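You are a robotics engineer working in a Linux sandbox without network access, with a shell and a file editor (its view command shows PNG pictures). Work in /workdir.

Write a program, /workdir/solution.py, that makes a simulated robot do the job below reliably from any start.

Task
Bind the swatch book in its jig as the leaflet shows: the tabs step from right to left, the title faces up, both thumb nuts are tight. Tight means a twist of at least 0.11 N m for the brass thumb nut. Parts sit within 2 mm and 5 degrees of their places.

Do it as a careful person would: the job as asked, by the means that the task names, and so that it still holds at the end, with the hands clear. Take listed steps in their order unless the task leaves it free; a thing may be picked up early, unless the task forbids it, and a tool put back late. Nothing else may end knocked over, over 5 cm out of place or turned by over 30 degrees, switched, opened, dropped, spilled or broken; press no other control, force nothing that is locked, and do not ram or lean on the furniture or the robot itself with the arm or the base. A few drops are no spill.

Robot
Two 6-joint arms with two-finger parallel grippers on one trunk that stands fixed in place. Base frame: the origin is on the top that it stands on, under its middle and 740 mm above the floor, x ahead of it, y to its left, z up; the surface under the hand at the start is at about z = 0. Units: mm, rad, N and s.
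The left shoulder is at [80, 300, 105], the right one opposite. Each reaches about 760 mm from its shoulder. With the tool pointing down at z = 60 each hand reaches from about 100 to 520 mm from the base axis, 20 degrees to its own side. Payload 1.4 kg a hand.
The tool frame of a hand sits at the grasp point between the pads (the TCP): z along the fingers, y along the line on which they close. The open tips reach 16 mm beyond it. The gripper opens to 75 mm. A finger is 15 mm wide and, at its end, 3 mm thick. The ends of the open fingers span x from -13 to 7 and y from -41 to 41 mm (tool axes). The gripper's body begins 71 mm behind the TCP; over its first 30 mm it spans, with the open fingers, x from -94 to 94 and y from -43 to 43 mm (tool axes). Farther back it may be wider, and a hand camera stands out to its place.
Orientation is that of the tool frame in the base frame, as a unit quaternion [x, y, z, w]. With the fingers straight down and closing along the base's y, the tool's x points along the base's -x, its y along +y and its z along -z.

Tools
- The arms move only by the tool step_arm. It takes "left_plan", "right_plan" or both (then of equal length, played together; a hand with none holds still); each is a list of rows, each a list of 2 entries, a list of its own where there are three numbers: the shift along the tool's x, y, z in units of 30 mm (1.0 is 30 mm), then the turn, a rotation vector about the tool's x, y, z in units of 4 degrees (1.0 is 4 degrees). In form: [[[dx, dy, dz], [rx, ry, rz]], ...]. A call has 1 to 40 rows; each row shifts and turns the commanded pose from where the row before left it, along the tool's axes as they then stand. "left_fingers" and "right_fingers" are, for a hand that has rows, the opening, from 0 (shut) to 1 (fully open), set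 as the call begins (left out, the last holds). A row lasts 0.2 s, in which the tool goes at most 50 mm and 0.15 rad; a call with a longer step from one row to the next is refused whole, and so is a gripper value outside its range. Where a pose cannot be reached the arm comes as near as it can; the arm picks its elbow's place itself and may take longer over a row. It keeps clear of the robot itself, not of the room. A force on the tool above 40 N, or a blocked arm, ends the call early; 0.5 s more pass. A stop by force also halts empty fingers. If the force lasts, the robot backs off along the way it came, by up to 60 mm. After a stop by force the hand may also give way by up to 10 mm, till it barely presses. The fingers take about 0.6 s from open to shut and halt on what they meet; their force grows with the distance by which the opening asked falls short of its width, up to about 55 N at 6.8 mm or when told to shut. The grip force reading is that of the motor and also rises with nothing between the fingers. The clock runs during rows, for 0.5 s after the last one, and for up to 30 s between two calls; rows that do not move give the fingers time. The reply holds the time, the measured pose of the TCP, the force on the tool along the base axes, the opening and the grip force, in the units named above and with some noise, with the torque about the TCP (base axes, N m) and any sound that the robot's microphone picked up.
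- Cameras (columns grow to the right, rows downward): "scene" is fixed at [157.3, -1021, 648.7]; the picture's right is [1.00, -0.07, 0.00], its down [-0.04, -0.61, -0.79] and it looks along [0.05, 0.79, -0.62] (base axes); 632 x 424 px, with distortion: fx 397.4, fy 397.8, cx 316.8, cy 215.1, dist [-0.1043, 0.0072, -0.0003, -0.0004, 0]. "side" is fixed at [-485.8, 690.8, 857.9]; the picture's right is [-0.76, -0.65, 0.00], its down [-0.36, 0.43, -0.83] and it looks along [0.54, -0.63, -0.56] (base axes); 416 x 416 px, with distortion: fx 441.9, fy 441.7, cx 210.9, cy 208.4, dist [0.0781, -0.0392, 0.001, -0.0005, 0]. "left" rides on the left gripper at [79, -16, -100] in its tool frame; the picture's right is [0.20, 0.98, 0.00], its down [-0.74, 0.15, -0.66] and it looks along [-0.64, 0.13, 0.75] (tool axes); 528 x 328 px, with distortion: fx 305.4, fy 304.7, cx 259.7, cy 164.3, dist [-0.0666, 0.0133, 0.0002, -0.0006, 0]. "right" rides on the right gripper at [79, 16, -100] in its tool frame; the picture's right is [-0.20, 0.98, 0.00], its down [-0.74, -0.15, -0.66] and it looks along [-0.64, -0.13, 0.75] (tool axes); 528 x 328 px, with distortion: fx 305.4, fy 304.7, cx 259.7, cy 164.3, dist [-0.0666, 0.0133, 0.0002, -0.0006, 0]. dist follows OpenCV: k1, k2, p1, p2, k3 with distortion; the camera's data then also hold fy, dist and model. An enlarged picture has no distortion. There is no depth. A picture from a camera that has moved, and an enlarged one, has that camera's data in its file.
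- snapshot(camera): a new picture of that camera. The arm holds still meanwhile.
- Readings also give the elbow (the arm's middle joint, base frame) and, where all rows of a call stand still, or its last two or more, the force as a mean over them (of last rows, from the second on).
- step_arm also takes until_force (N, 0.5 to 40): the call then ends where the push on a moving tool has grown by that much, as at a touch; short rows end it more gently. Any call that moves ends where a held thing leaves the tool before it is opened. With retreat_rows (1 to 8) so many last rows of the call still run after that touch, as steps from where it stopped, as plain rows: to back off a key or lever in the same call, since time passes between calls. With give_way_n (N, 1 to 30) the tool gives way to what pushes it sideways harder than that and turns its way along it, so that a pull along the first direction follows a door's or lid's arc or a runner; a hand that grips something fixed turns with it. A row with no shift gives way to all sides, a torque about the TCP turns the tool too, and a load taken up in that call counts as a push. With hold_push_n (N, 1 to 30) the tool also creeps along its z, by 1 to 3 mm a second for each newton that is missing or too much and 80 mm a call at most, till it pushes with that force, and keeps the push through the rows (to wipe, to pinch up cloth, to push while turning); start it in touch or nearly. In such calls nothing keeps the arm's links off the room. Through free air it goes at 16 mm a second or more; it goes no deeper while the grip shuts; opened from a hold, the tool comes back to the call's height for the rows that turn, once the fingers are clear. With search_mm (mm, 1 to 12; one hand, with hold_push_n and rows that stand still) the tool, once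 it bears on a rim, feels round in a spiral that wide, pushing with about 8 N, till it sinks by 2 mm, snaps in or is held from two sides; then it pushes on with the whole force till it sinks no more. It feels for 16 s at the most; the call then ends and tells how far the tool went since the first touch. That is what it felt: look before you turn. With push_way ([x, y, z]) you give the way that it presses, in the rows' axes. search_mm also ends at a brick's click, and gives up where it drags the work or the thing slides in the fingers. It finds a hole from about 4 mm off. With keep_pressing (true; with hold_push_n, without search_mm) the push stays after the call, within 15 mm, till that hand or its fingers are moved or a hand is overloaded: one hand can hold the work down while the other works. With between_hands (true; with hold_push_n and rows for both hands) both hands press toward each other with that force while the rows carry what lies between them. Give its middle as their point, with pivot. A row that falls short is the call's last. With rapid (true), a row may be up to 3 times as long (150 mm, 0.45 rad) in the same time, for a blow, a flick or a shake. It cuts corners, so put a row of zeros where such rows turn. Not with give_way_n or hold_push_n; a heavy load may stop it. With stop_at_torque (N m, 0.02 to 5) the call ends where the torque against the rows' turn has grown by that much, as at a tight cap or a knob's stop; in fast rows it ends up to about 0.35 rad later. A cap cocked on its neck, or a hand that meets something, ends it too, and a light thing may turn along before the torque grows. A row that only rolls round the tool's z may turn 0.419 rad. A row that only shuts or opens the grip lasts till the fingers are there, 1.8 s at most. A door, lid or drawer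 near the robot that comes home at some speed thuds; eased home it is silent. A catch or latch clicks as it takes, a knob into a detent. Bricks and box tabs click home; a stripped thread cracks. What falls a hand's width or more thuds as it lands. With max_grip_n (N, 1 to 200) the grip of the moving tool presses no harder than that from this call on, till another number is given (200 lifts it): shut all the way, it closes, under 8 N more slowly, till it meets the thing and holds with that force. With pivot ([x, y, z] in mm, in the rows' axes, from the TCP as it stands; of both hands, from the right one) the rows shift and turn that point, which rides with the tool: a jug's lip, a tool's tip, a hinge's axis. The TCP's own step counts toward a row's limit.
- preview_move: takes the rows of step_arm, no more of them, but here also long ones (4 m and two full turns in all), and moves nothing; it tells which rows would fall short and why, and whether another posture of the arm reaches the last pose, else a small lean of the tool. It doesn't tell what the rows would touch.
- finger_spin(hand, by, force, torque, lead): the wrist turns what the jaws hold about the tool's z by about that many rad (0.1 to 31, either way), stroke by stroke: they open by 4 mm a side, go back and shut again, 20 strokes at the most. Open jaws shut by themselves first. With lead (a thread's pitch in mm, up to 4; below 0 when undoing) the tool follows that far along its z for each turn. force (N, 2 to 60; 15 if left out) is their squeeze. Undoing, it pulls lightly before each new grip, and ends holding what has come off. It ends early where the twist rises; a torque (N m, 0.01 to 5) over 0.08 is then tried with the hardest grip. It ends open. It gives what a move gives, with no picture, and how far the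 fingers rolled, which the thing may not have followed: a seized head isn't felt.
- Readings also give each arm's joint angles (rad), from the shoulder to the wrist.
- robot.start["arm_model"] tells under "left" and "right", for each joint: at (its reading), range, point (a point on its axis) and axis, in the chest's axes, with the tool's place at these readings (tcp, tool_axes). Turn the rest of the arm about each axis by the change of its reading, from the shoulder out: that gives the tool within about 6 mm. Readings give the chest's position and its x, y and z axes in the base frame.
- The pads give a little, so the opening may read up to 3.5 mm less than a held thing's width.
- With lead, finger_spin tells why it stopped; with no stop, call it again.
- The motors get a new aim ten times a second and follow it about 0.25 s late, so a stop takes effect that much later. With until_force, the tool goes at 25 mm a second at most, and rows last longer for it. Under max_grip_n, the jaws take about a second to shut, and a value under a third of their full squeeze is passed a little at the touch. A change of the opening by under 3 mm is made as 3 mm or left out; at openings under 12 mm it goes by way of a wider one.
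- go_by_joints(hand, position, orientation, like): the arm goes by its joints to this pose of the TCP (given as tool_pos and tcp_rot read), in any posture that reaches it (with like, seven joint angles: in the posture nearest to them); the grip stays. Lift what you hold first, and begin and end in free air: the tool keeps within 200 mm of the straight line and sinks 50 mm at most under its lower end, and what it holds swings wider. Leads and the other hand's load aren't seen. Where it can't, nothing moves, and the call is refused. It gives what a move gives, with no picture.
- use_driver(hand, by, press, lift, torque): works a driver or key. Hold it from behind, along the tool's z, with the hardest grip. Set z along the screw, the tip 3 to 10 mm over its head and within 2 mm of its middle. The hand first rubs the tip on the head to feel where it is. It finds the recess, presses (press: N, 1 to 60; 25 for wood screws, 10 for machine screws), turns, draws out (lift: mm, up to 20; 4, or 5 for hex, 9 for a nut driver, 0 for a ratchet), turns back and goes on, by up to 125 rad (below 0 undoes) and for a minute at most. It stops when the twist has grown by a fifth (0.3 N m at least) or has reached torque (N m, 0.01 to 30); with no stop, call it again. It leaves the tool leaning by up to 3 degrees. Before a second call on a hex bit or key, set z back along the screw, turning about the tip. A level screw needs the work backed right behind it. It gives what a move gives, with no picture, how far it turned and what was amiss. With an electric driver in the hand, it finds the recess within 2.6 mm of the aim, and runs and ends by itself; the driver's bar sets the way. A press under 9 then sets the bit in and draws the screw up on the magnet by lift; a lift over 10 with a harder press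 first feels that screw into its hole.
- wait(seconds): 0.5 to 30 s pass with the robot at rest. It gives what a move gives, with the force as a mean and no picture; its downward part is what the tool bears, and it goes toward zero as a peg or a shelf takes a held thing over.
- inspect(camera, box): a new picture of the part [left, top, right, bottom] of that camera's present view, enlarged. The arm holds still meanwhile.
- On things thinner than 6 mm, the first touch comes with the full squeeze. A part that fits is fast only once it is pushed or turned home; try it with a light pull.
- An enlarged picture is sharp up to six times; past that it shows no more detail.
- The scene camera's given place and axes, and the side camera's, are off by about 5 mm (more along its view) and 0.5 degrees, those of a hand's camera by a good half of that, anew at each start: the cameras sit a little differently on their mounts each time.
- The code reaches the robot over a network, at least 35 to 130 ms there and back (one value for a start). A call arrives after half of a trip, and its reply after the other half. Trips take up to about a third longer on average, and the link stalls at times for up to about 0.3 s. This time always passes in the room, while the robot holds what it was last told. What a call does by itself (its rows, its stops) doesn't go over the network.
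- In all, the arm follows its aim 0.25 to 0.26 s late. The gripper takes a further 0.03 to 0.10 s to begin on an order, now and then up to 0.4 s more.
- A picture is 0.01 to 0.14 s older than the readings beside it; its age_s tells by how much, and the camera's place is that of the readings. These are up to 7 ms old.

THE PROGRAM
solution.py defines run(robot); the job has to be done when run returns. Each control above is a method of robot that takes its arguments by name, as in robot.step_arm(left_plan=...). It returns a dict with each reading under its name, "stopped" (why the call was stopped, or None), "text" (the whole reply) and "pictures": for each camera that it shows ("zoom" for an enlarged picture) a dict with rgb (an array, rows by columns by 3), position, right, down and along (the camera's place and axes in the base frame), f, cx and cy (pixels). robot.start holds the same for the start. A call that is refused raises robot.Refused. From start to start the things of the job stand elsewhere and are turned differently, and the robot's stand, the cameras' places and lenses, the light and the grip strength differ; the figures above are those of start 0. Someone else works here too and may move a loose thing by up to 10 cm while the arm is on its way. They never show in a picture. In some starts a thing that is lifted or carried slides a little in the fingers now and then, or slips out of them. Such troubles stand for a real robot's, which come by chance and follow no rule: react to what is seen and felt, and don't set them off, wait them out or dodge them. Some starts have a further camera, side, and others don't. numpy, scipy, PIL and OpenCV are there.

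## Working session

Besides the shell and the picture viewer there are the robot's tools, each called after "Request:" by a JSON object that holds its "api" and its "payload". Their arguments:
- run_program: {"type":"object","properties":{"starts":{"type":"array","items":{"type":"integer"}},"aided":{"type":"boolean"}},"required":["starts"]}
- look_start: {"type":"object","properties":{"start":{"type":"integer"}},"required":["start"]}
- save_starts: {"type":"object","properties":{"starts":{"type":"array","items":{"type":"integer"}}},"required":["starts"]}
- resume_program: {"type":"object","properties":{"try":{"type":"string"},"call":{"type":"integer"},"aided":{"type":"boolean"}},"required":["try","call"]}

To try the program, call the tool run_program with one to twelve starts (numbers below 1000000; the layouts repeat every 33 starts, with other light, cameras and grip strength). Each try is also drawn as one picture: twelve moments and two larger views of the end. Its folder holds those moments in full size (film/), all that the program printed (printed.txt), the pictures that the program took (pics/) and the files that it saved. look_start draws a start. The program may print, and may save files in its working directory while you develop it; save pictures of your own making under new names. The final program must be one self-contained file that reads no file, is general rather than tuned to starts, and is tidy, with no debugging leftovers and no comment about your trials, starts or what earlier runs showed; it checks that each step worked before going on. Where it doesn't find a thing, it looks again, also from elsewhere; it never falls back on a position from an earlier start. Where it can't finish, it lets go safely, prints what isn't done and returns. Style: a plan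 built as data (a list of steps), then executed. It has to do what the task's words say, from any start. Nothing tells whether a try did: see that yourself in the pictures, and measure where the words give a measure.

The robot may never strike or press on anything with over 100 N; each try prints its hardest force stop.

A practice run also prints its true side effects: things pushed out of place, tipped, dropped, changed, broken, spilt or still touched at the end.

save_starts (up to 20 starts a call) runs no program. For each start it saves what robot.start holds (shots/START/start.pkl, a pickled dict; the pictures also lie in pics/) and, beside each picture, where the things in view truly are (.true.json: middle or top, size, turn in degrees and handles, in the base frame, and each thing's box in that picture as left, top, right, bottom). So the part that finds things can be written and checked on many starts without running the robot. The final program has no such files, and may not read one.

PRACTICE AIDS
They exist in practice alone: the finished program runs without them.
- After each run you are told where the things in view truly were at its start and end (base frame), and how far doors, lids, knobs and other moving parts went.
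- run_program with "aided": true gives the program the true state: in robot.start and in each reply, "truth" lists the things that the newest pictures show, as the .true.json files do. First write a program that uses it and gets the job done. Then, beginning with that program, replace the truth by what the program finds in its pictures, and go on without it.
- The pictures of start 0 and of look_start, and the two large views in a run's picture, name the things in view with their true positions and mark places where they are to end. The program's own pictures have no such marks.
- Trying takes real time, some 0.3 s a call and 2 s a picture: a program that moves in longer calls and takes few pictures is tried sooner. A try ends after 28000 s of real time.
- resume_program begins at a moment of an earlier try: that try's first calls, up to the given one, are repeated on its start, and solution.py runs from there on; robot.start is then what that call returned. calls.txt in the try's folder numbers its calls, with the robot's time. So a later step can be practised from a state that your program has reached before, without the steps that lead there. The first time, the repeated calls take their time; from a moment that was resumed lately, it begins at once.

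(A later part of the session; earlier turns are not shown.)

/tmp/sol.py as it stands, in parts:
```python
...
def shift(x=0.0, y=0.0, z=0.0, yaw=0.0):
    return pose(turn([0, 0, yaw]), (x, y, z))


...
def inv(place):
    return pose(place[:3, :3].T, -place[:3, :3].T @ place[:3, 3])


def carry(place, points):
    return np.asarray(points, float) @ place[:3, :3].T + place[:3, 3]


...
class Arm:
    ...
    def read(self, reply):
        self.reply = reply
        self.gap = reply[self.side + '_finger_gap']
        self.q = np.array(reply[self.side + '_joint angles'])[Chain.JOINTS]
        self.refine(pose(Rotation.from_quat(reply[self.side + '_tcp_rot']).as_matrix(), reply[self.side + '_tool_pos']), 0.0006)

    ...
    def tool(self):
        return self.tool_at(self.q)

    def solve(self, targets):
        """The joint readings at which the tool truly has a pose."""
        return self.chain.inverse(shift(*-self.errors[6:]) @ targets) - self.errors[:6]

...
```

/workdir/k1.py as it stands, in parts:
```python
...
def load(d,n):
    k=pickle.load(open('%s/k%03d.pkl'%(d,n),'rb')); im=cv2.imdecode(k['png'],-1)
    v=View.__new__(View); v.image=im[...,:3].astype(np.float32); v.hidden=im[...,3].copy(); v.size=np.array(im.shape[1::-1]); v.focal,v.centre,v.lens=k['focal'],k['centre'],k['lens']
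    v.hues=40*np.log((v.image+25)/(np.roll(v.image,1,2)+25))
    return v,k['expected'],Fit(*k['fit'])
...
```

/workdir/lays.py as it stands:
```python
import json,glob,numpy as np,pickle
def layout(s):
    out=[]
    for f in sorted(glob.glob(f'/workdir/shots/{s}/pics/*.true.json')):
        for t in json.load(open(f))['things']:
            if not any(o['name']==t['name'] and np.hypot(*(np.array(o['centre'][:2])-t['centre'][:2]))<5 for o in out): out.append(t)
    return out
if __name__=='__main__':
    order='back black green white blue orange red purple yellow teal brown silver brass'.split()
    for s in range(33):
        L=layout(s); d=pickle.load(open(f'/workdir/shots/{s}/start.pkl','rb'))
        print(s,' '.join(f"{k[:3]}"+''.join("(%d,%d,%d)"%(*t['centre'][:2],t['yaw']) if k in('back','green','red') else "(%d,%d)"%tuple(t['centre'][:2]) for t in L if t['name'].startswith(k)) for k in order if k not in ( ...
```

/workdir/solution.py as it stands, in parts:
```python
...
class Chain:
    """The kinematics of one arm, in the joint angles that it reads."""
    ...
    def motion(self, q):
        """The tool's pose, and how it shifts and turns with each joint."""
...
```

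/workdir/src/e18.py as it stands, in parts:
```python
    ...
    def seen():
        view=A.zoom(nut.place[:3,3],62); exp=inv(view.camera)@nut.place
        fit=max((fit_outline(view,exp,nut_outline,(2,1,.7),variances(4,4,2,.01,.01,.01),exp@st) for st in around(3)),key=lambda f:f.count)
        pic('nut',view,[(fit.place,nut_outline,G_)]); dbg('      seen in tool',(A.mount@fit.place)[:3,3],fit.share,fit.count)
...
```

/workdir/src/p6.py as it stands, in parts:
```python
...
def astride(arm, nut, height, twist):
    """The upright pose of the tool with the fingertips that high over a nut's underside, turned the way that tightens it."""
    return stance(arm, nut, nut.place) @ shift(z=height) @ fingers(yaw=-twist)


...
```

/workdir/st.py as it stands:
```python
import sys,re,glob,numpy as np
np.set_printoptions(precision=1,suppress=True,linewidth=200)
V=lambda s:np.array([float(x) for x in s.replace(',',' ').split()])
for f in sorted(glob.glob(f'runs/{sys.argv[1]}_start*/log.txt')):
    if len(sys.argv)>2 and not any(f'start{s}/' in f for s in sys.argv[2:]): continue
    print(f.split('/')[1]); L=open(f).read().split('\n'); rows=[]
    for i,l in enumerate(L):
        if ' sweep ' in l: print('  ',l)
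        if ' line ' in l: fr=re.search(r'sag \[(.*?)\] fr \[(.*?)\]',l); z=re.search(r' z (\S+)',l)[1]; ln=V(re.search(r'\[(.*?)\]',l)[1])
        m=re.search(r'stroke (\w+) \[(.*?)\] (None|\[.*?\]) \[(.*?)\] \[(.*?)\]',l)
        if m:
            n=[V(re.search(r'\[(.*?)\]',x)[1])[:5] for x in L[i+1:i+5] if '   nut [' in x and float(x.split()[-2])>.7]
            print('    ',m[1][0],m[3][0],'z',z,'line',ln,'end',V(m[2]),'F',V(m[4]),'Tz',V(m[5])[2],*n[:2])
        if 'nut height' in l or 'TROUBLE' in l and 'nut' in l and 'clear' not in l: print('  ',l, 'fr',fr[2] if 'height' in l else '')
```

```bash
cd /workdir; cut -c1-230 runs/045_start69/log.txt | head -150
```

```text
0 CK first nut call 678 t 1301.4
0 route first nut [440.6   86.16  -0.06   0.01  -0.    -6.04] left x0 yaw0 tilt8 roll0 None t 1301.4
0   track first nut [ 0.08  2.52 -3.52  0.1   0.02 -2.73] 1.00 84 s2 sd [4.62 4.45 3.42] [0.24 0.06 0.36] 1 True
1   track first nut [-1.07 -1.29 -1.04  0.13  0.04 -0.88] 1.00 84 s5 sd [0.88 0.91 0.96] [0.22 0.06 0.24] 1 True
2      sink 2.02 [-0.27  0.11  3.5 ] 1.47 [0.3, 0.9, 2.8]
2      sink 1.0 [-0.39  0.14  0.12] 0.59 [0.2, 0.1, 2.2]
2   down [-0.1  -0.07 -3.64] [0.2, 0.1, 2.2] [441.21  87.04  -0.03]
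2   gap 18.6
2   lookout [ 16 -40] [16.53 17.8  26.44 37.2 ] 4.33
2   hold [ 0.39 -0.02  0.4  -0.5  -0.35 -0.  ] 1.00 42 18.6
2   track top of the stack [-0.69  2.92  4.21  0.08 -0.33  0.27] 0.91 79 s11 sd [2.46 2.39 1.55] [0.2  0.32 0.3 ] 2 True
3   track top of the stack [-0.1   0.31  0.2  -0.26  0.16  0.18] 0.93 40 s2 sd [1.14 1.15 1.14] [0.15 0.46 0.47] 1 True
4   track posts [-0.07  0.32  0.04  0.02  0.   -0.13] 1.00 32 s0 sd [0.78 0.87 0.64] [0.26 0.63 0.55] 1 True
5   settle [-1.66  0.02] 58.17 [0.6  1.78 1.33 1.53 1.62 1.12]
5   settle [-0.51 -2.1 ] 60.75 [0.6  1.73 1.47 1.61 1.65 1.14]
5   settle [-0.53 -0.6 ] 59.54 [0.6  1.73 1.48 1.61 1.68 1.22]
5   hold [-0.09 -0.12 -0.17 -0.24 -0.76 -0.  ] 1.00 42 18.6
5   track top of the stack [ 0.25 -1.7  -2.19 -0.12  0.22 -0.38] 0.94 130 s13 sd [0.9  0.97 0.97] [0.2  0.21 0.24] 1 True
6   seen [ 0.36 -0.16] 61.02
6      sink 10.54 [-0.63  0.15  9.4 ] 0 [0.6, 0.1, 1.6]
6      sink 3.76 [-0.47  0.14  4.87] 1.11 [0.0, 0.5, 3.9]
6      sink 1.95 [-0.4   0.15  4.79] 3.95 [1.2, -0.9, 6.4]
6      sink 1.92 [-0.36  0.02  4.57] 6.61 [1.3, -0.9, 9.0]
6   hold [ 0.28 -0.1  -0.24 -0.15  0.42  0.  ] 1.00 42 18.6
6   track top of the stack [ 0.4   1.14 -0.4   0.07 -0.01  0.08] 0.95 126 s6 sd [0.65 0.69 0.67] [0.19 0.2  0.21] 1 True
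7   on posts [-1.06  0.59] 49.26 0.25 [1.3, -0.9, 9.0]
7   track first nut [-0.94  0.75  1.49  0.15 -0.18  0.02] 0.98 82 s2 sd [1.96 1.96 1.27] [0.18 0.21 0.32] 1 True
8   seated [-0.75  0.4   0.92  0.1  -0.14 -0.01]
8   track top of the stack [-2.2  -1.43 -0.66 -0.24  0.29 -0.45] 0.93 123 s3 sd [2.99 3.07 2.88] [0.21 0.26 0.3 ] 1 True
9   track first nut [-0.5  -0.13 -0.38  0.14  0.05 -0.04] 0.99 83 s0 sd [1.78 1.79 1.16] [0.14 0.18 0.33] 1 True
10   seated [-0.38 -0.11 -0.28  0.11  0.05 -0.04]
10 sweep -1.85 1.85
10 CK set call 707 t 1346.8
10   nut [ 2.59  0.29  1.06 -0.18 -0.13  0.04] 0.98 82
11      poise [-0.78  0.72 -1.68] [-0.11 -0.19  0.86 -0.71 -0.43  0.66] [ 0.06  0.09 -0.43  0.36  0.21 -0.33]
11      poise [0.67 0.43 2.28] [-0.33 -0.4  -0.41  0.51 -0.22 -0.09] [ 0.22  0.3  -0.23  0.1   0.33 -0.29]
11      poise [ 0.02 -1.48 -1.66] [ 0.1   0.88 -0.58 -0.07 -0.27  0.65] [ 0.17 -0.15  0.06  0.14  0.46 -0.61]
11      poise [-1.44  1.9  -1.9 ] [ 0.03 -0.17  0.97 -0.19 -0.06  0.23] [ 0.15 -0.06 -0.42  0.23  0.49 -0.73]
11      poise [-0.14 -0.21  1.23] [-0.07 -0.2  -0.27  0.37 -0.27 -0.36] [ 0.19  0.04 -0.29  0.05  0.62 -0.55]
11   nut [-0.75 -0.07  0.22  0.29 -0.03  0.03] 0.98 82
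12   nut [-0.47 -1.48 -0.75  0.67 -0.35  0.01] 0.92 77
13   centre [-65.11 -50.04   1.72] ecc [-0.77  0.11] z 50.05 tilt [ 1.62 -0.6 ] [ 0.72 -0.26 -1.06  2.24 -1.7   1.08]
13      poise [ 1.59  0.42 -0.8 ] [-0.27  0.56 -0.49  0.17  0.27 -0.07] [ 0.32 -0.24 -0.04 -0.04  0.49 -0.51]
13      poise [1.16 0.85 0.5 ] [-0.37 -0.05 -0.14  0.02  0.07 -0.59] [ 0.51 -0.22  0.02 -0.05  0.46 -0.22]
13      poise [-0.05 -0.11 -0.91] [ 0.18 -0.18  0.57 -0.71  0.32 -0.06] [ 0.42 -0.12 -0.26  0.31  0.3  -0.19]
13   nut [-1.1   1.19 -0.89  0.11 -0.74  0.05] 0.98 82
14   centre [-1.38 -1.23 -0.44] ecc [-0.77  0.11] z 49.15 tilt [ 0.09 -0.06] [ 0.43 -0.48 -1.74  0.94  0.04  1.09]
14      poise [-0.13 -0.22 -1.82] [ 0.12  0.71 -0.26  0.15  0.11  0.01] [ 0.36 -0.48 -0.13  0.24  0.24 -0.19]
14      poise [-0.13  0.14  0.56] [ 0.06 -0.48  0.41 -0.31  0.14  0.21] [ 0.33 -0.24 -0.33  0.39  0.17 -0.3 ]
14   nut [ 0.03  0.36 -0.01  0.44 -0.19  0.06] 0.96 81
15   centre [-0.61 -0.3   0.49] ecc [-0.77  0.11] z 49.15 tilt [ 0.11 -0.14] [ 0.26 -0.51 -1.51  0.72 -0.09  0.88]
15 TEXT left ['stopped in row 4 (left hand): the torque grew by the amount asked; the commanded pose is now the measured one'] [0.76 0.32 1.67 1.21 1.54 1.96] [0.76 0.32 1.66 1.18 1.54 2.04]
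15   stroke 0.12 [ 2.79  0.89 -0.04] 1.96 None [0.1, -0.3, 2.0] [0.05, -0.09, 0.03] 18.3 t 1411.5
15   nut [-0.28  0.39 -0.13  0.1  -0.69  0.08] 0.98 82
16   nut [-0.67 -0.29 -0.13  0.22 -0.03 -0.07] 0.99 83
17   centre [-7.71  4.44  0.91] ecc [-0.8  -0.09] z 48.89 tilt [-1.72  1.06] [ 0.01 -0.23 -1.21  0.06 -0.32  1.16]
17      poise [ 1.43 -2.28  3.66] [ 0.01  0.18 -1.64  0.83 -0.38 -0.05] [ 0.33 -0.33  0.48 -0.03  0.36 -0.28]
17      poise [-0.04 -1.22  1.78] [ 0.14 -0.07 -0.57  0.36 -0.25  0.13] [ 0.26 -0.3   0.77 -0.2   0.48 -0.34]
17      poise [-0.11 -0.04  1.36] [-0.09 -0.18 -0.25  0.37 -0.26  0.02] [ 0.31 -0.2   0.9  -0.39  0.61 -0.35]
17   nut [ 1.27 -0.04 -0.2   0.29 -0.34  0.09] 0.98 82
18   centre [-0.23  1.07  1.22] ecc [-0.8  -0.09] z 48.69 tilt [-0.19 -0.17] [ 0.37 -0.56 -0.13 -0.31  0.55  0.9 ]
18      poise [-1.29 -0.53  0.4 ] [ 0.32 -0.56  0.61 -0.41 -0.08  0.33] [ 0.15  0.07  0.59 -0.19  0.65 -0.52]
18      poise [ 0.6  -0.    2.01] [-0.17 -0.47 -0.15  0.11 -0.11  0.08] [ 0.23  0.31  0.66 -0.24  0.71 -0.56]
18      poise [ 1.12 -0.65  0.39] [-0.14  0.45 -0.75  0.28 -0.1  -0.26] [ 0.3   0.08  1.04 -0.38  0.76 -0.43]
18      poise [0.66 0.31 2.02] [-0.25 -0.12 -0.62  0.69 -0.13 -0.07] [ 0.43  0.14  1.2  -0.72  0.83 -0.39]
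18      poise [ 0.33  1.44 -2.75] [-0.33  0.56  0.33 -0.17  0.07 -0.23] [ 0.59 -0.13  1.04 -0.64  0.79 -0.28]
18      poise [-0.46  0.22  2.  ] [ 0.01 -0.7   0.16  0.13 -0.08  0.08] [ 0.59  0.22  0.95 -0.7   0.83 -0.32]
18   nut [-0.23  0.29  0.    0.08 -0.24  0.03] 0.94 79
19   centre [-0.85 -0.23  1.47] ecc [-0.8  -0.09] z 48.69 tilt [ 0.04 -0.24] [ 0.59  0.09 -0.32 -0.4   0.66  0.97]
19      poise [ 0.5  -1.47  0.78] [ 0.21  0.1  -0.44 -0.05  0.01  0.31] [ 0.48  0.17  1.17 -0.68  0.83 -0.48]
19      poise [-1.34  0.93 -0.4 ] [ 0.1  -0.37  0.64 -0.12  0.09 -0.27] [ 0.43  0.35  0.85 -0.62  0.78 -0.34]
19      poise [ 1.89 -1.36  0.32] [-0.05  0.32 -0.55 -0.28  0.07  0.32] [ 0.46  0.19  1.13 -0.48  0.74 -0.5 ]
19      poise [-0.55  1.1  -0.08] [-0.09 -0.26  0.36  0.06  0.07 -0.25] [ 0.5   0.32  0.95 -0.51  0.71 -0.38]
19      poise [-0.97 -0.19  1.43] [ 0.27 -0.3  -0.19  0.51  0.1   0.26] [ 0.37  0.47  1.04 -0.77  0.66 -0.51]
19      poise [ 1.37 -0.07  0.18] [-0.26  0.47 -0.71  0.32 -0.   -0.41] [ 0.5   0.23  1.2  -0.92  0.66 -0.3 ]
19   nut [ 0.03 -0.41 -0.01  0.27 -0.27  0.1 ] 0.98 82
20   centre [ 1.54 -0.23  0.1 ] ecc [-0.8  -0.09] z 48.69 tilt [-0.13 -0.03] [ 0.62 -0.39  0.62 -0.85  0.46  1.21]
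20      poise [ 0.15 -0.8   0.47] [ 0.11 -0.17  0.06 -0.29 -0.06  0.31] [ 0.44  0.32  1.17 -0.78  0.69 -0.46]
20      poise [1.5  0.42 0.29] [-0.4   0.58 -0.9   0.66 -0.04 -0.38] [ 0.64  0.03  1.2  -1.11  0.71 -0.27]
20      poise [ 0.27 -1.76  1.91] [ 0.38 -0.2  -0.51  0.04  0.17  0.32] [ 0.45  0.13  1.2  -1.13  0.63 -0.43]
20      poise [ 0.58 -0.12 -1.38] [-0.09 -0.17  0.8  -1.2   0.01 -0.31] [ 0.5   0.21  0.8  -0.53  0.62 -0.27]
20   nut [ 0.02 -0.19  0.12  0.41 -0.27  0.12] 0.96 81
21   centre [ 0.38 -0.31 -1.63] ecc [-0.8  -0.09] z 48.81 tilt [ 0.11 -0.25] [ 0.51 -0.11 -0.73  0.24  0.43  1.07]
21 TEXT left ['stopped in row 8 (left hand): the torque grew by the amount asked; the commanded pose is now the measured one'] [0.76 0.33 1.68 1.2  1.54 1.96] [0.76 0.33 1.67 1.17 1.54 2.04]
21   stroke 0.04 [1.87 1.13 0.38] 1.96 None [-0.3, 0.1, 2.0] [0.07, -0.08, -0.04] 18.3 t 1516.3
21   track top of the stack [ 0.12  0.33  0.16 -0.16  0.02 -0.11] 0.89 118 s1 sd [2.79 2.86 2.71] [0.22 0.29 0.31] 3 True
22   track first nut [-0.11 -0.41  0.54  0.05 -0.04  0.01] 0.98 82 s0 sd [1.74 1.74 1.16] [0.14 0.18 0.34] 1 True
23   seated [-0.11 -0.33  0.41  0.04 -0.05  0.01]
23   nut height 49.12
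23 TROUBLE first nut 0 the first nut sticks above its washer
23 CK trouble call 762 t 1524.0
23 CK first nut call 764 t 1528.2
23   track top of the stack [-0.94  1.48 -0.09 -0.13  0.1   0.26] 0.91 116 s1 sd [2.79 2.86 2.71] [0.22 0.3  0.31] 3 True
24   track first nut [-0.06 -0.3   0.02  0.13 -0.06 -0.04] 1.00 84 s0 sd [1.71 1.71 1.17] [0.14 0.18 0.33] 1 True
25   seated [-0.06 -0.26  0.03  0.1  -0.05 -0.03]
25 sweep -1.85 1.85
25 CK set call 767 t 1530.4
25   nut [ 3.42 -1.44  1.39 -0.16 -0.32 -0.02] 0.95 80
26      poise [ 0.15 -1.    0.76] [ 0.24 -0.09 -0.12 -0.22  0.28  0.18] [ 0.38  0.26  0.86 -0.42  0.48 -0.36]
26      poise [-0.16 -1.01  1.03] [ 0.    0.13 -0.65  0.42 -0.4   0.15] [ 0.38  0.2   1.18 -0.63  0.68 -0.44]
26      poise [-0.61  0.19 -1.85] [ 0.04  0.14  0.52 -0.46 -0.15  0.17] [ 0.35  0.13  0.92 -0.4   0.76 -0.52]
26      poise [-0.78 -0.4  -0.66] [ 0.3   0.53 -0.45  0.55  0.14 -0.08] [ 0.2  -0.14  1.15 -0.68  0.69 -0.48]
26      poise [ 1.14 -0.25  0.27] [-0.36  0.24 -0.48  0.17 -0.28 -0.18] [ 0.38 -0.26  1.2  -0.76  0.82 -0.39]
26      poise [ 0.85 -0.34  0.24] [-0.18  0.09 -0.22 -0.12 -0.07  0.17] [ 0.47 -0.3   1.2  -0.7   0.86 -0.47]
26   nut [-0.45 -0.68  0.46  0.26 -0.08 -0.1 ] 1.00 84
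27   nut [-1.11 -1.27 -0.69  1.05 -0.21  0.01] 0.94 79
28   centre [-64.73 -50.05   0.82] ecc [-0.72  0.45] z 50.19 tilt [ 1.64 -0.62] [ 0.92 -0.63  0.57  1.47 -1.38  1.13]
28      poise [-1.56  1.11 -1.27] [ 0.04 -0.23  0.83 -0.18 -0.09  0.01] [ 0.46 -0.19  0.78 -0.61  0.91 -0.48]
28      poise [ 0.41 -0.11 -0.16] [-0.09 -0.33  0.54 -0.69 -0.08  0.27] [ 0.5  -0.02  0.51 -0.27  0.95 -0.61]
28   nut [-0.91  1.28 -0.77  0.39 -0.73  0.04] 0.95 80
29   centre [-1.09 -1.3   0.34] ecc [-0.72  0.45] z 49.42 tilt [ 0.1  -0.22] [ 0.47 -0.31 -0.85  0.3   0.68  0.45]
29      poise [-0.06 -1.11  2.84] [ 0.29 -0.52 -0.44  0.29  0.12  0.23] [ 0.36  0.24  0.73 -0.41  0.89 -0.73]
29      poise [-0.29 -0.18  0.78] [ 0.14 -0.19 -0.08  0.14  0.12  0.05] [ 0.28  0.33  0.77 -0.48  0.83 -0.75]
29   nut [-0.03  0.17 -0.5   0.6  -0.67  0.08] 0.96 81
30   centre [-0.84 -0.42  1.08] ecc [-0.72  0.45] z 48.92 tilt [-0.01 -0.04] [ 0.17  0.04 -0.36 -0.31  0.57  0.43]
30      poise [ 0.44  0.37 -0.85] [-0.12  0.3  -0.08  0.04  0.08 -0.01] [ 0.35  0.19  0.81 -0.5   0.78 -0.75]
30      poise [ 1.07 -0.01  0.62] [-0.17  0.07 -0.35  0.02  0.1  -0.51] [ 0.43  0.15  0.99 -0.51  0.73 -0.5 ]
30      poise [0.66 0.27 0.31] [-0.2  -0.3   0.29 -0.41 -0.04 -0.1 ] [ 0.53  0.3   0.84 -0.31  0.75 -0.45]
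30      poise [0.54 0.45 0.69] [-0.13 -0.02 -0.27  0.32  0.13 -0.01] [ 0.6   0.31  0.98 -0.47  0.68 -0.44]
30      poise [-0.41 -0.72 -0.86] [ 0.29  0.2   0.05 -0.2   0.15  0.21] [ 0.45  0.21  0.96 -0.37  0.61 -0.55]
30      poise [-0.35  0.43  0.09] [-0.03  0.03 -0.07  0.29 -0.02 -0.11] [ 0.47  0.2   0.99 -0.52  0.62 -0.49]
30   nut [-0.26 -0.06 -0.04  0.26 -0.1   0.01] 0.96 81
31   centre [-0.48  0.15 -0.18] ecc [-0.72  0.45] z 48.88 tilt [-0.24  0.09] [ 0.51 -0.28 -0.09 -0.47  0.41  0.91]
31 TEXT left ['stopped in row 4 (left hand): the torque grew by the amount asked; the commanded pose is now the measured one'] [0.76 0.33 1.66 1.22 1.53 1.97] [0.77 0.33 1.66 1.18 1.54 2.04]
31   stroke 0.12 [3.11 0.47 0.14] 1.97 None [-0.5, 0.6, 2.2] [0.08, -0.1, -0.02] 18.3 t 1627.3
31   nut [ 0.11  0.53 -0.06  0.02 -0.58  0.03] 0.96 81
32   nut [-0.27  0.06 -0.14  0.24 -0.08 -0.07] 0.99 83
33   centre [-7.71  4.97  0.34] ecc [-0.81  0.27] z 48.67 tilt [-1.94  1.26] [-0.03 -0.31 -1.11  0.2  -0.36  1.11]
33      poise [-1.66  0.75 -2.53] [ 0.08 -0.26  1.4  -0.96 -0.19 -0.04] [ 0.43  0.33  0.29 -0.04  0.72 -0.48]
33      poise [-0.32 -1.45  0.8 ] [ 0.27  0.17 -0.51  0.21 -0.17 -0.04] [ 0.29  0.25  0.55 -0.14  0.8  -0.46]
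33      poise [-0.44 -0.25 -0.43] [ 0.12  0.15 -0.02  0.11 -0.04  0.38] [ 0.23  0.17  0.56 -0.19  0.82 -0.65]
33   nut [ 0.46 -0.16  0.07  0.47 -0.26  0.08] 0.98 82
34   centre [-0.69 -0.13 -0.7 ] ecc [-0.81  0.27] z 48.75 tilt [-0.25  0.03] [ 0.12 -0.34 -0.55 -0.05  0.69  0.34]
34      poise [ 0.07 -0.5   2.04] [ 0.09 -0.19 -0.56  0.49  0.03 -0.16] [ 0.19  0.27  0.84 -0.44  0.81 -0.56]
34      poise [-0.63  0.36  0.73] [ 0.03 -0.36  0.2   0.11 -0.04  0.04] [ 0.17  0.45  0.74 -0.49  0.83 -0.59]
34      poise [ 0.46  0.49 -2.01] [-0.15  0.44  0.19 -0.3   0.08 -0.09] [ 0.25  0.23  0.64 -0.34  0.79 -0.54]
34      poise [ 1.89 -0.82  2.88] [-0.21  0.2  -1.42  0.88 -0.01 -0.1 ] [ 0.35  0.13  1.2  -0.78  0.79 -0.49]
34      poise [ 0.25 -0.95 -0.  ] [ 0.11  0.3  -0.4   0.05 -0.07 -0.05] [ 0.3  -0.03  1.2  -0.8   0.83 -0.46]
34      poise [-0.44  0.38 -0.72] [ 0.09 -0.55  1.02 -0.86  0.18  0.27] [ 0.25  0.25  0.69 -0.38  0.74 -0.6 ]
34   nut [-0.11  0.24 -0.04  0.08 -0.16  0.04] 0.95 80
35   centre [-0.7   0.   -0.93] ecc [-0.81  0.27] z 48.71 tilt [ 0.13 -0.13] [ 0.23  0.04 -0.88  0.3   0.46  0.53]
35 TEXT left ['stopped in row 4 (left hand): the torque grew by the amount asked; the commanded pose is now the measured one'] [0.76 0.33 1.67 1.18 1.54 1.78] [0.76 0.33 1.66 1.18 1.54 2.04]
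35   stroke 0.04 [0.7  0.34 0.41] 1.78 None [-0.1, 0.5, 0.3] [0.07, -0.03, 0.08] 18.6 t 1680.6
35   track top of the stack [-0.01 -1.95  0.17 -0.27 -0.01 -0.06] 0.92 120 s1 sd [2.8  2.87 2.71] [0.22 0.3  0.32] 1 True
36   track first nut [ 0.49 -0.03  0.35  0.13 -0.01 -0.06] 0.96 81 s0 sd [1.68 1.69 1.17] [0.14 0.18 0.34] 1 True
37   seated [ 0.39 -0.03  0.26  0.09 -0.01 -0.05]
37   nut height 48.87
37 TROUBLE first nut 1 the first nut sticks above its washer
37 CK trouble call 817 t 1687.9
37 CK first nut call 819 t 1691.7
```

```bash
cd /workdir && cat > t21.py <<'EOF'
import sys; sys.argv=['',3]
exec(open('/workdir/plantest.py').read().split("    out=[];t0")[0])
n=W.parts[12]; n.place=shift(280,20,49)
for A in W.arms:
    c=A.chain; print(A.side,'axis6 point in tool',carry(inv(c.tool),c.points[5]),c.tool[:3,:3].T@c.axes[5],c.limits[:,5])
    for t in np.linspace(-1.85,1.85,9): print('  %.2f'%t,A.solve(astride(A,n,3,t)))
EOF
python3 t21.py; python3 st.py 042 69 71 86 97 | cut -c1-170
```

```text
right axis6 point in tool [ -44.02    0.06 -130.99] [ 0. -0.  1.] [-2.06  2.06]
  -1.85 [ 1.08  0.43  1.53  1.18  1.57 -1.74]
  -1.39 [ 1.08  0.51  1.42  1.22  1.57 -1.28]
  -0.93 [ 1.05  0.58  1.3   1.26  1.57 -0.84]
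  -0.46 [ 1.01  0.63  1.22  1.29  1.57 -0.42]
  0.00 [0.97 0.65 1.19 1.3  1.57 0.  ]
  0.46 [0.92 0.63 1.22 1.29 1.57 0.42]
  0.93 [0.88 0.58 1.3  1.26 1.57 0.84]
  1.39 [0.86 0.51 1.41 1.22 1.57 1.28]
  1.85 [0.86 0.43 1.53 1.18 1.57 1.74]
left axis6 point in tool [ -43.96    0.07 -131.08] [-0. -0. -1.] [-2.06  2.06]
  -1.85 [0.78 0.3  1.7  1.14 1.57 1.73]
  -1.39 [0.79 0.38 1.6  1.16 1.57 1.27]
  -0.93 [0.81 0.45 1.5  1.19 1.57 0.83]
  -0.46 [0.86 0.49 1.43 1.22 1.57 0.41]
  0.00 [ 0.9   0.51  1.41  1.22  1.57 -0.  ]
  0.46 [ 0.95  0.49  1.43  1.22  1.57 -0.41]
  0.93 [ 1.    0.45  1.5   1.19  1.57 -0.83]
  1.39 [ 1.02  0.38  1.6   1.16  1.57 -1.27]
  1.85 [ 1.03  0.3   1.7   1.14  1.57 -1.73]
042_start69
   170 sweep x0 yaw0 tilt-0 roll0 -1.85 1.85
     F [ z 46.52 line [ 1.2 -1.6  1.1] end [ 8.1 -0.2  2.8  1.9] F [ 3.4 -4.3  1.5] Tz 0.07 [-0.4  7.2  0.9 -0.1  0.1] [-2.3  2.  -0.7 -0.2 -1. ]
     F [ z 46.7 line [-0.8  1.2  0.7] end [ 8.5 -0.5  2.7  1.9] F [ 3.8 -3.6  2. ] Tz 0.03
   177 TROUBLE first nut 0 the first nut does not show on its post fr 
   179 TROUBLE first nut 1 the first nut does not show on the posts fr 
042_start71
   132 TROUBLE first nut 0 the first nut is not where it was fr 
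   142 sweep x0 yaw0 tilt-0 roll0 -1.85 1.85
     F [ z 50.33 line [-0.3 -0.6 -1.1] end [6.5 4.4 0.6 1.9] F [3.3 1.7 2.6] Tz 0.07 [-3.   7.7  1.   0.  -0.6] [-3.1 -2.4  1.2 -0.3  0.6]
     F [ z 52.59 line [0.5 0.9 1.9] end [3.4 0.1 0.3 1.8] F [3.  2.  5.6] Tz 0.1 [ 2.6  5.8 -0.7 -0.   0.2] [-4.2 -2.7  0.5  0.2  0.8]
     F [ z 52.37 line [-0.8 -0.7 -1.2] end [ 3.9  4.6 -2.1  1.9] F [3.1 3.1 1.3] Tz 0.04 [-1.   6.4 -0.6 -0.3  0.1] [-2.7 -2.3  0.2  0.6  0.2]
     F [ z 51.95 line [-1.3 -1.1  0.4] end [ 3.3 -0.3 -0.6  1.8] F [3.7 2.3 4.2] Tz 0.06 [ 2.7  5.2 -0.5  0.4  0.1] [-3.1 -3.3  0.3 -0.   0.3]
     F [ z 51.68 line [ 0.1  0.2 -1.8] end [ 1.2  3.9 -2.2  1.9] F [3.9 2.4 0.7] Tz 0.06 [ 0.1  8.9  0.1 -1.8  0.2] [-3.6 -2.3  0.7 -0.8  0.9]
     F [ z 52.5 line [0.4 0.3 1.6] end [ 4.1 -2.7 -0.8  1.8] F [1.3 1.8 4.9] Tz 0.09
   158 TROUBLE first nut 1 the first nut does not show on its post fr 
   160 TROUBLE first nut 2 the first nut does not show on the posts fr 
042_start86
   159 sweep x0 yaw0 tilt-0 roll0 -1.85 1.85
     F [ z 49.97 line [-0.1 -0.4 -2.6] end [ 6.  -1.6 -0.9  1.8] F [4.1 2.2 2.7] Tz 0.06 [ 5.9  2.6  1.3 -0.  -0.5] [-5.1  1.3  0.9 -0.   0.1]
     F [ z 52.19 line [0.2 0.2 1.6] end [-0.6 -1.9  0.4  1.8] F [4.5 3.  5.7] Tz 0.07 [ 5.9  1.6  1.  -1.7 -0.4] [-4.5  1.4  1.  -1.7  0.7]
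     F [ z 54.17 line [-0.6  0.5 -1.2] end [ 1.8 -2.5 -3.7  1.8] F [5.  2.5 2.6] Tz 0.1 [ 4.2 -0.1 -1.7  1.   1.1] [-2.9  0.8  0.2  0.5 -0.4]
     F [ z 52.7 line [ 0.3 -0.2 -0.4] end [ 3.4  4.2 -1.6  1.8] F [3.9 2.3 2.8] Tz 0.09 [ 0.8  4.5 -0.8  0.1  0.3] [-3.2  0.9  0.4  0.3  0.3]
     F [ z 52.36 line [-1.2 -0.3 -0.9] end [ 1.2  4.5 -0.9  1.9] F [4.4 2.7 2.4] Tz 0.09 [ 2.2  1.3 -1.1  1.4  1.5] [-3.   0.9  1.1  1.1  1.3]
     F [ z 52.42 line [ 0.9 -0.  -0.8] end [ 1.6  3.4 -2.   1.9] F [4.1 3.  2.2] Tz 0.04 [ 4.   1.9 -1.1  1.3  1.4] [-2.9  1.   0.8 -0.1  1.2]
     F [ z 52.16 line [-0.9 -0.1 -1.5] end [ 0.7 -3.7 -3.   1.8] F [4.9 2.1 1.3] Tz 0.1 [ 6.2  7.  -0.7 -1.9  1.2] [-3.9  1.  -0.  -2.2  0. ]
     F [ z 51.48 line [0.5 0.2 4.4] end [0.8 1.9 2.2 1.9] F [4.4 2.9 5.8] Tz 0.07 [ 3.4  5.9 -1.4 -1.1  1. ] [-3.5  0.4  0.3 -1.4  0.6]
     F [ z 50.45 line [ 0.2  0.3 -0.7] end [ 0.5  1.2 -1.   1.9] F [5.1 2.9 4.6] Tz 0.08 [ 1.9  4.7 -1.1 -1.7  0.7] [-2.3 -0.3  0.5 -1.4  0.8]
     F [ z 49.94 line [-0.4 -0.1 -3.5] end [ 2.2 -2.7 -3.6  1.8] F [5.7 2.7 2.1] Tz 0.09 [ 8.2  0.  -0.7  1.4  2.1] [-3.   0.7  1.   0.   1.6]
     F [ z 50.26 line [ 0.1 -0.3 -0.9] end [ 5.2 -1.4 -4.1  1.8] F [ 4.7  2.6 -0.4] Tz 0.07 [ 7.8  3.9 -2.4  0.6  1. ] [-2.5  0.1 -0.5 -1.  -0.2]
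     F [ z 47.37 line [ 0.6 -0.3  1.6] end [4.6 4.1 4.2 1.9] F [4.3 2.9 3.9] Tz 0.13 [ 2.2  9.4 -0.8 -1.8  1.1] [-4.3  1.1  0.5 -1.4  0.8]
     F [ z 47.13 line [0.3 0.7 4. ] end [ 2.8 -0.8  2.7  1.8] F [5.8 2.6 8.4] Tz 0.08 [ 6.   1.9 -0.8 -1.8  0.8] [ 3.1 -6.   0.6 -1.6  0.6]
     F [ z 46.9 line [ 0.1  0.4 -3.8] end [ 1.8  3.1 -2.5  1.9] F [5.6 2.7 3.8] Tz 0.1
   195 TROUBLE first nut 0 the first nut does not show on its post fr 
   197 TROUBLE first nut 1 the first nut does not show on the posts fr 
   197 TROUBLE first nut 2 no arm can bring the first nut to the jig fr 
   197 TROUBLE first nut 3 no arm can bring the first nut to the jig fr 
   197 TROUBLE first nut 4 no arm can bring the first nut to the jig fr 
   197 TROUBLE first nut 5 no arm can bring the first nut to the jig fr 
   197 TROUBLE first nut 6 no arm can bring the first nut to the jig fr 
   197 TROUBLE first nut 7 no arm can bring the first nut to the jig fr 
   197 TROUBLE first nut 8 no arm can bring the first nut to the jig fr 
   197 TROUBLE first nut 9 no arm can bring the first nut to the jig fr 
042_start97
   145 sweep x0 yaw0 tilt-0 roll0 -1.85 1.85
     F [ z 49.81 line [-0.7  0.  -0.3] end [ 1.5 -4.1 -1.4  1.8] F [ 3.3  2.2 -0.2] Tz 0.1 [ 4.2  3.2 -1.   0.1  0.4] [-3.5 -2.8  0.7 -0.   0.5]
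     F [ z 49.53 line [ 0.   0.3 -1.4] end [ 5.   0.7 -0.1  1.8] F [2.2 2.4 0.1] Tz 0.07 [ 1.5  7.1  0.4 -0.1 -0.6] [-5.3 -2.8  1.5 -0.   0.6]
     F [ z 51.43 line [-0.3  0.8  0.6] end [ 5.8  2.6 -0.2  1.8] F [ 3.1  1.7 -0.7] Tz 0.06 [-0.5  7.9 -0.9  0.8  0.2] [-4.3 -1.8  1.  -0.1  0.7]
     F [ z 51.48 line [-0.8 -0.6 -0. ] end [ 6.1  2.8 -0.4  1.8] F [ 2.6  3.8 -0.1] Tz 0.03 [-0.8  7.4 -1.  -0.1  0.3] [-4.  -2.5  0.6 -0.2  0.5]
     F [ z 51.06 line [ 0.1 -0.5 -0.1] end [ 7.3  2.  -0.2  1.8] F [ 3.3  4.  -0.3] Tz 0.07 [ 0.9  9.4 -0.9  0.2  0.7] [-4.3 -2.4  0.8 -0.1  1.1]
     F [ z 50.94 line [-0.2 -0.4 -0.1] end [ 5.4 -0.2 -0.4  1.8] F [ 3.2  2.9 -1.1] Tz 0.05 [ 2.2  7.5 -1.2 -0.4  0.1] [-3.2 -2.8  0.5  0.1  0.6]
     F [ z 50.25 line [-0.7  0.9  0.4] end [ 4.6 -1.8 -1.   1.8] F [ 4.1  3.3 -0.4] Tz 0.09 [ 1.5  6.  -1.1 -0.1  0.1] [-3.2 -2.8  0.7 -0.1  0.3]
     F [ z 49.85 line [0.6 0.3 1. ] end [ 3.6 -2.1 -0.1  1.8] F [3.6 3.  0.4] Tz 0.09 [ 3.3  5.5 -0.9 -0.1  0.1] [-3.  -2.8  0.7 -0.   0.5]
     F [ z 49.63 line [ 1.1 -1.3 -1. ] end [ 0.6  0.6 -0.8  1.9] F [ 4.   2.8 -0.8] Tz 0.09
   167 TROUBLE first nut 0 the first nut does not show on its post fr 
   169 TROUBLE first nut 1 the first nut does not show on the posts fr 
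```

```bash
cd /workdir && grep -l finger_spin -r --include=*.py . | head; grep -l finger_spin runs/*/calls.txt | head -20; for b in src_bak1 src_bak2 src_bak3; do echo "=== $b"; grep -n "def stroke" -A22 $b/p7.py | grep -v DEBUG | cut -c1-170; done; ls *.md *.txt 2>/dev/null
```

```text
./src/e11.py
./src/e7.py
./src/e10.py
./src_bak1/e11.py
./src_bak1/e7.py
./src_bak1/e10.py
./src_bak4/e11.py
./src_bak4/e7.py
./src_bak4/e10.py
./src_bak3/e11.py
runs/011_start8/calls.txt
runs/017_start0/calls.txt
runs/025_start0/calls.txt
=== src_bak1
=== src_bak2
257:    def stroke(self, nut, near, far, gently):
258-        """Grip a nut and turn it till the stroke ends or the twist rises; tell if the twist rose."""
259-        arm = self.arm
260-        arm.grip(0)
261-        if abs(arm.gap - nut.size[1] + 1.3) > 2.2:
262-            raise Trouble(f'the fingers missed the {nut.name}')
263-        end = np.r_[near - PRESS, 0.9 - STROKE] if gently else np.r_[far - PRESS, STROKE]
264-        try:
265-            arm.go(self.orbit(nut, np.r_[near, -STROKE], end, step=0.04 if gently else 0.11)[1:], free=False, stop_at_torque=TWIST)
266-        except Stopped:
267-            if arm.gap < nut.size[1] - 5:
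268-                raise
269-            return True
270-        finally:
272-            arm.grip(NUT_OPENING)
273-        return False
274-
275-    def tighten(self, nut, seat):
276-        """Run a nut down stroke by stroke, till it sits on its washer and resists a second, gentle try as well."""
277-        arm = self.arm
278-        self.engage(arm)
279-        twist = np.clip(self.twist_of(nut), -STROKE, STROKE)
=== src_bak3
281:    def stroke(self, nut, sweep, near, far, gently):
282-        """Grip a nut and turn it till the stroke ends or the twist rises; tell if the twist rose."""
283-        arm = self.arm
284-        arm.grip(0)
285-        try:
286-            if abs(arm.gap - nut.size[1] + 1.3) > 2.4:
287-                raise Trouble(f'the fingers missed the {nut.name}')
288-            end = np.r_[near - PRESS, min(sweep.first + 0.9, sweep.last)] if gently else np.r_[far - PRESS, sweep.last]
289-            arm.go(self.orbit(nut, sweep.grip, np.r_[near, sweep.first], end, 0.04 if gently else 0.11)[1:], free=False, stop_at_torque=TWIST)
290-        except Stopped:
291-            if arm.gap < nut.size[1] - 5:
292-                raise
293-            return True
294-        finally:
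296-            arm.grip(NUT_OPENING)
297-        return False
298-
299-    def tighten(self, nut, seat):
300-        """Run a nut down stroke by stroke, till it sits on its washer and resists a second, gentle try as well."""
301-        arm = self.arm
302-        self.engage(arm)
303-        sweep = grip, first, last = plan_sweep(arm, nut, self.jig.place @ seat)
exp.txt
resume.txt
```

```bash
cd /workdir && cat src/e11.py src/e12.py; grep finger_spin runs/0{11_start8,17_start0,25_start0}/calls.txt | cut -c1-300; tail -25 runs/025_start0/log.txt | cut -c1-400; tail -12 runs/017_start0/log.txt | cut -c1-400;  tail -12 runs/011_start8/printed.txt | cut -c1-400
```

```text
Step = namedtuple('Step', 'part action seat')
NAMES='black purple blue teal green yellow orange red white'.split()
def run(robot):
    boards=[Thing(n,'board',BOARD,board_outline(67-16.75*i),67-16.75*i) for i,n in enumerate(NAMES)]+[Thing('brown','board',BOARD,board_outline(None))]
    plan=[Step(b,'thread',shift(0,6,11+3*k)) for k,b in enumerate(boards)]
    plan+=[Step(Thing('washer%d'%k,'washer',WASHER,washer_outline),'thread',shift(*POSTS[k,:2],41)) for k in range(2)]
    plan+=[Step(Thing('nut%d'%k,'nut',NUT,nut_outline),'screw',shift(*POSTS[k,:2],45)) for k in range(2)]
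    st=pickle.load(open('/workdir/shots/0/start.pkl','rb')); print(list(robot.start))
    now=robot.start; robot.start=st
    W=Binder(robot,[s.part for s in plan])
    for a in W.arms: a.find_mount(a.first_view); a.read(now)
    W.arms[1].parked=True
    for b,s in zip(boards,plan): b.loose=False; W.stack.append((b.tab,s.seat[2,3]))
    W.jig.outline=jig_outline(41,W.stack[:-1])
    W.map.put(W.jig,shift(264,-220,0,-np.pi/2),(.1,.1,.1,.001,.001,.001))
    A=W.arms[0]
    for k,p in enumerate((surveying(1.0,1),surveying(1.4,1))):
        W.look_from(A,p); v=A.look()
        f=W.map.measure(v,W.jig,(8,4,2,1),[shift(x,y) for x in range(-40,41,8) for y in range(-40,41,8)]); print(f.share,f.count); 
        if f.share>.7: W.map.learn(v,W.jig,f)
    W.survey()
    return
    for s in plan[10:12]:
        W.bring(s); W.thread(s.seat)
    s=plan[12]; W.bring(s); W.align(s.seat); A=W.arm
    dbg(W.lower(44),W.held[:3,3]); W.check_hold()
    for k in range(3):
        r=robot.finger_spin(hand=A.side,by=[3,25,25][k],force=20,torque=0.15,lead=0.8); A.read(r); dbg(r['stopped'],r['text'].split('left_tool')[0],r['fingers rolled'],W.held[:3,3],A.gap)
        if k==0: dbg(r['text'])
        pic('s',A.zoom(W.held[:3,3],80),[])
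def run(robot):
    st=pickle.load(open('/workdir/shots/0/start.pkl','rb'))
    def rep(tag,r):
        dbg(tag,r['time_s'],np.array(r['right_tool_pos']),'q6 %.3f'%r['right_joint angles'][6],'F',r['right_ft_force'],'T',r['right_wrist_torque'],'gap',r['right_finger_gap'],r['right_grasp_force'],r['stopped'],[l for l in r['text'].split('\n') if not l.startswith(('time_s', 'left_', 'right_', 'chest', 'right joints allow', 'left joints allow'))])
        return r
    def roll(a,dz=0,rate=0.4,**k):
        n=int(abs(a)/rate)+1
        return robot.step_arm(right_plan=[[[0,0,dz/30/n],[0,0,a/n/(4*DEG)]]]*n,**k)
    def fing(g,n=3,**k): return robot.step_arm(right_plan=[[[0,0,0],[0,0,0]]]*n,right_fingers=g/75,**k)
    def zoom(tag):
        p=robot.inspect(camera='right',box=[200,60,376,170])['pictures']['zoom']; cv2.imwrite('z_%s.png'%tag,p['rgb'][...,::-1])
    r=rep('start',fing(0,1)); zoom('start')
    r=rep('back',roll(-1.9-r['right_joint angles'][6])); zoom('back')
    for k in range(14):
        r=rep('fwd%d'%k,roll(1.85-r['right_joint angles'][6],0.45,rate=0.2,stop_at_torque=0.15))
        if r['stopped']: break
        rep('  open',fing(28)); 
        r=rep('  ret',roll(-1.85-r['right_joint angles'][6]))
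        if k%3==0: zoom('s%d'%k)
        r=rep('  shut',fing(0))
    zoom('end')
    for k in range(6):
        rep('more',roll(0.02))
    rep('  open',fing(28)); 
    r=rep('up',robot.step_arm(right_plan=[[[0,0,-0.5],[0,0,0]]]))
    for k in range(5):
        p=robot.inspect(camera='right',box=[200,40,376,150]); 
        r=rep('  ret',roll(-1.8+0.9*k-r['right_joint angles'][6]))
    robot.inspect(camera='right',box=[200,40,376,150])
runs/011_start8/calls.txt:114 163.6 s finger_spin
runs/011_start8/calls.txt:117 238.0 s finger_spin
runs/011_start8/calls.txt:120 267.2 s finger_spin
runs/017_start0/calls.txt:497 900.6 s finger_spin
runs/017_start0/calls.txt:499 970.2 s finger_spin
runs/017_start0/calls.txt:501 1035.2 s finger_spin
runs/025_start0/calls.txt:568 1021.3 s finger_spin
0 the arm has no room for the strokes 1021.3 time_s: 1021.3
 1.8 5 [ 278.77 -183.76   38.84] 21.2 [ 0.3  -0.02  2.12  1.17  1.53  2.04]
right_grasp_force: 16.1
right_joint angles: [0.312, -0.108, 0.0, 2.199, 1.087, 1.58, 2.04]
right_elbow: [52.1, -303.1, 367.1]
chest position: [-0.0, 0.0, 105.0]
chest axes: [[1.0, 0.0, 0.0], [0.0, 1.0, 0.0], [0.0, 0.0, 1.0]]
fingers rolled: 1.798
strokes: 5
stopped: the arm has no room for the strokes
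37 None time_s: 970.2
 0.05 [ 267.03 -189.27   34.29] 74.4
38 None time_s: 1035.2
 0.05 [ 260.72 -191.96   18.53] 74.8
right_grasp_force: 20.8
right_joint angles: [0.014, -0.161, 0.0, 2.231, 1.1, 1.583, 1.745]
right_elbow: [37.8, -300.0, 366.0]
chest position: [0.1, 0.0, 104.9]
chest axes: [[1.0, 0.0, 0.0], [0.0, 1.0, 0.0], [0.0, 0.0, 1.0]]
fingers rolled: 1.92
strokes: 2
stopped: the grip shut on nothing
time_s: 238.0
 ['stopped', 'text', 'time_s', 'chest position', 'chest axes', 'fingers rolled', 'strokes', 'truth', 'pictures'] [  0.25  -6.22 -36.89] 64.36537944563402 74.9
time_s: 267.2
 ['stopped', 'text', 'time_s', 'chest position', 'chest axes', 'fingers rolled', 'strokes', 'truth', 'pictures'] [ -0.95 -11.69 -41.45] 63.20158940999889 3.8
```

```bash
cd /workdir && cat > kk.py <<'EOF'
import os,pickle,glob; os.chdir('/tmp')
exec(open('/workdir/solution.py').read())
for d in sorted(glob.glob('/workdir/runs/042_*')):
    st=pickle.load(open(d+'/start.pkl','rb')); X=[];Y=[]
    for i,side in enumerate(('right','left')):
        c=Chain(st,side); seen=set()
        for f in glob.glob(d+'/ck_*.pkl'):
            a=pickle.load(open(f,'rb'))['arms'][i]
            if a['command'] is None or a['reply']['time_s'] in seen: continue
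            seen.add(a['reply']['time_s'])
            J=c.motion(a['q'])[1]; w=np.r_[np.array(a['reply'][side+'_ft_force'])/1000,a['reply'][side+'_wrist_torque']]
            X.append(a['command']-a['q']); Y.append(-J.T@w)
    X=np.array(X);Y=np.array(Y)
    print(d[-2:],len(X),'K',np.array([np.polyfit(X[:,j],Y[:,j],1)[0] for j in range(6)]),'r',np.array([np.corrcoef(X[:,j],Y[:,j])[0,1] for j in range(6)]),'|tau|',np.abs(Y).mean(0),'|x|',np.abs(X).mean(0)*100)
EOF
python3 kk.py
```

```text
67 28 K [ -0.39  16.41  29.4  -15.24   2.4    1.88] r [-0.01  0.41  0.59 -0.32  0.36  0.14] |tau| [0.14 0.71 0.87 0.45 0.08 0.08] |x| [0.44 2.02 2.03 1.55 1.45 1.21]
68 27 K [ 50.64  59.32  77.56 -14.76   4.7    5.98] r [ 0.89  0.81  0.87 -0.41  0.48  0.68] |tau| [0.33 1.23 1.24 0.63 0.11 0.08] |x| [0.79 2.69 1.77 2.16 1.69 1.16]
69 43 K [ 13.08  -0.87  43.33 -20.25   5.08   4.9 ] r [ 0.32 -0.03  0.69 -0.4   0.56  0.8 ] |tau| [0.16 0.62 0.99 0.62 0.1  0.07] |x| [0.45 2.07 1.82 1.66 1.47 1.27]
70 18 K [25.11  5.79 43.46 13.49 -3.16  5.37] r [ 0.73  0.17  0.67  0.12 -0.1   0.61] |tau| [0.18 0.52 0.75 0.46 0.17 0.08] |x| [0.53 1.75 1.84 2.38 1.46 1.08]
71 35 K [31.44 72.27 59.66 -9.73  2.43  5.26] r [ 0.81  0.8   0.86 -0.41  0.27  0.79] |tau| [0.24 0.95 1.12 0.51 0.12 0.07] |x| [0.81 1.89 2.07 2.14 1.64 1.36]
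72 22 K [ 18.35  -0.15  46.57 -38.54  -7.6    2.89] r [ 0.58 -0.01  0.89 -0.41 -0.17  0.53] |tau| [0.24 0.58 0.73 0.34 0.17 0.04] |x| [0.83 2.44 1.46 1.65 1.35 1.31]
73 35 K [ 24.82   5.35  46.37 -21.39  -0.43   3.13] r [ 0.81  0.16  0.87 -0.66 -0.04  0.63] |tau| [0.23 0.49 0.91 0.43 0.13 0.06] |x| [0.85 2.1  1.9  1.89 1.58 1.38]
74 21 K [ 22.08   2.28  39.55 -11.42  -1.4    5.57] r [ 0.82  0.07  0.87 -0.2  -0.07  0.75] |tau| [0.23 0.62 0.69 0.4  0.17 0.08] |x| [0.98 2.09 2.49 2.74 1.47 1.28]
75 39 K [ 15.43  13.77  47.6  -14.35   1.38   6.5 ] r [ 0.45  0.28  0.63 -0.21  0.1   0.72] |tau| [0.2  0.7  0.93 0.53 0.15 0.08] |x| [0.59 1.95 1.6  1.69 1.48 1.05]
86 37 K [  5.17  54.7   65.81 -11.08  -6.92  -0.99] r [ 0.12  0.76  0.93 -0.44 -0.39 -0.04] |tau| [0.35 0.9  1.18 0.48 0.2  0.11] |x| [0.74 2.15 1.9  2.09 1.29 0.92]
93 58 K [ 21.39  13.04  52.41 -23.76   2.18   4.47] r [ 0.52  0.33  0.82 -0.4   0.26  0.75] |tau| [0.21 0.69 0.93 0.51 0.1  0.07] |x| [0.53 1.87 1.73 1.61 1.54 1.22]
97 34 K [ 22.23   0.76  52.9  -25.64  -0.37   6.08] r [ 0.8   0.02  0.89 -0.58 -0.04  0.74] |tau| [0.2  0.35 0.95 0.5  0.14 0.08] |x| [0.81 1.67 1.86 1.42 1.68 1.33]
```

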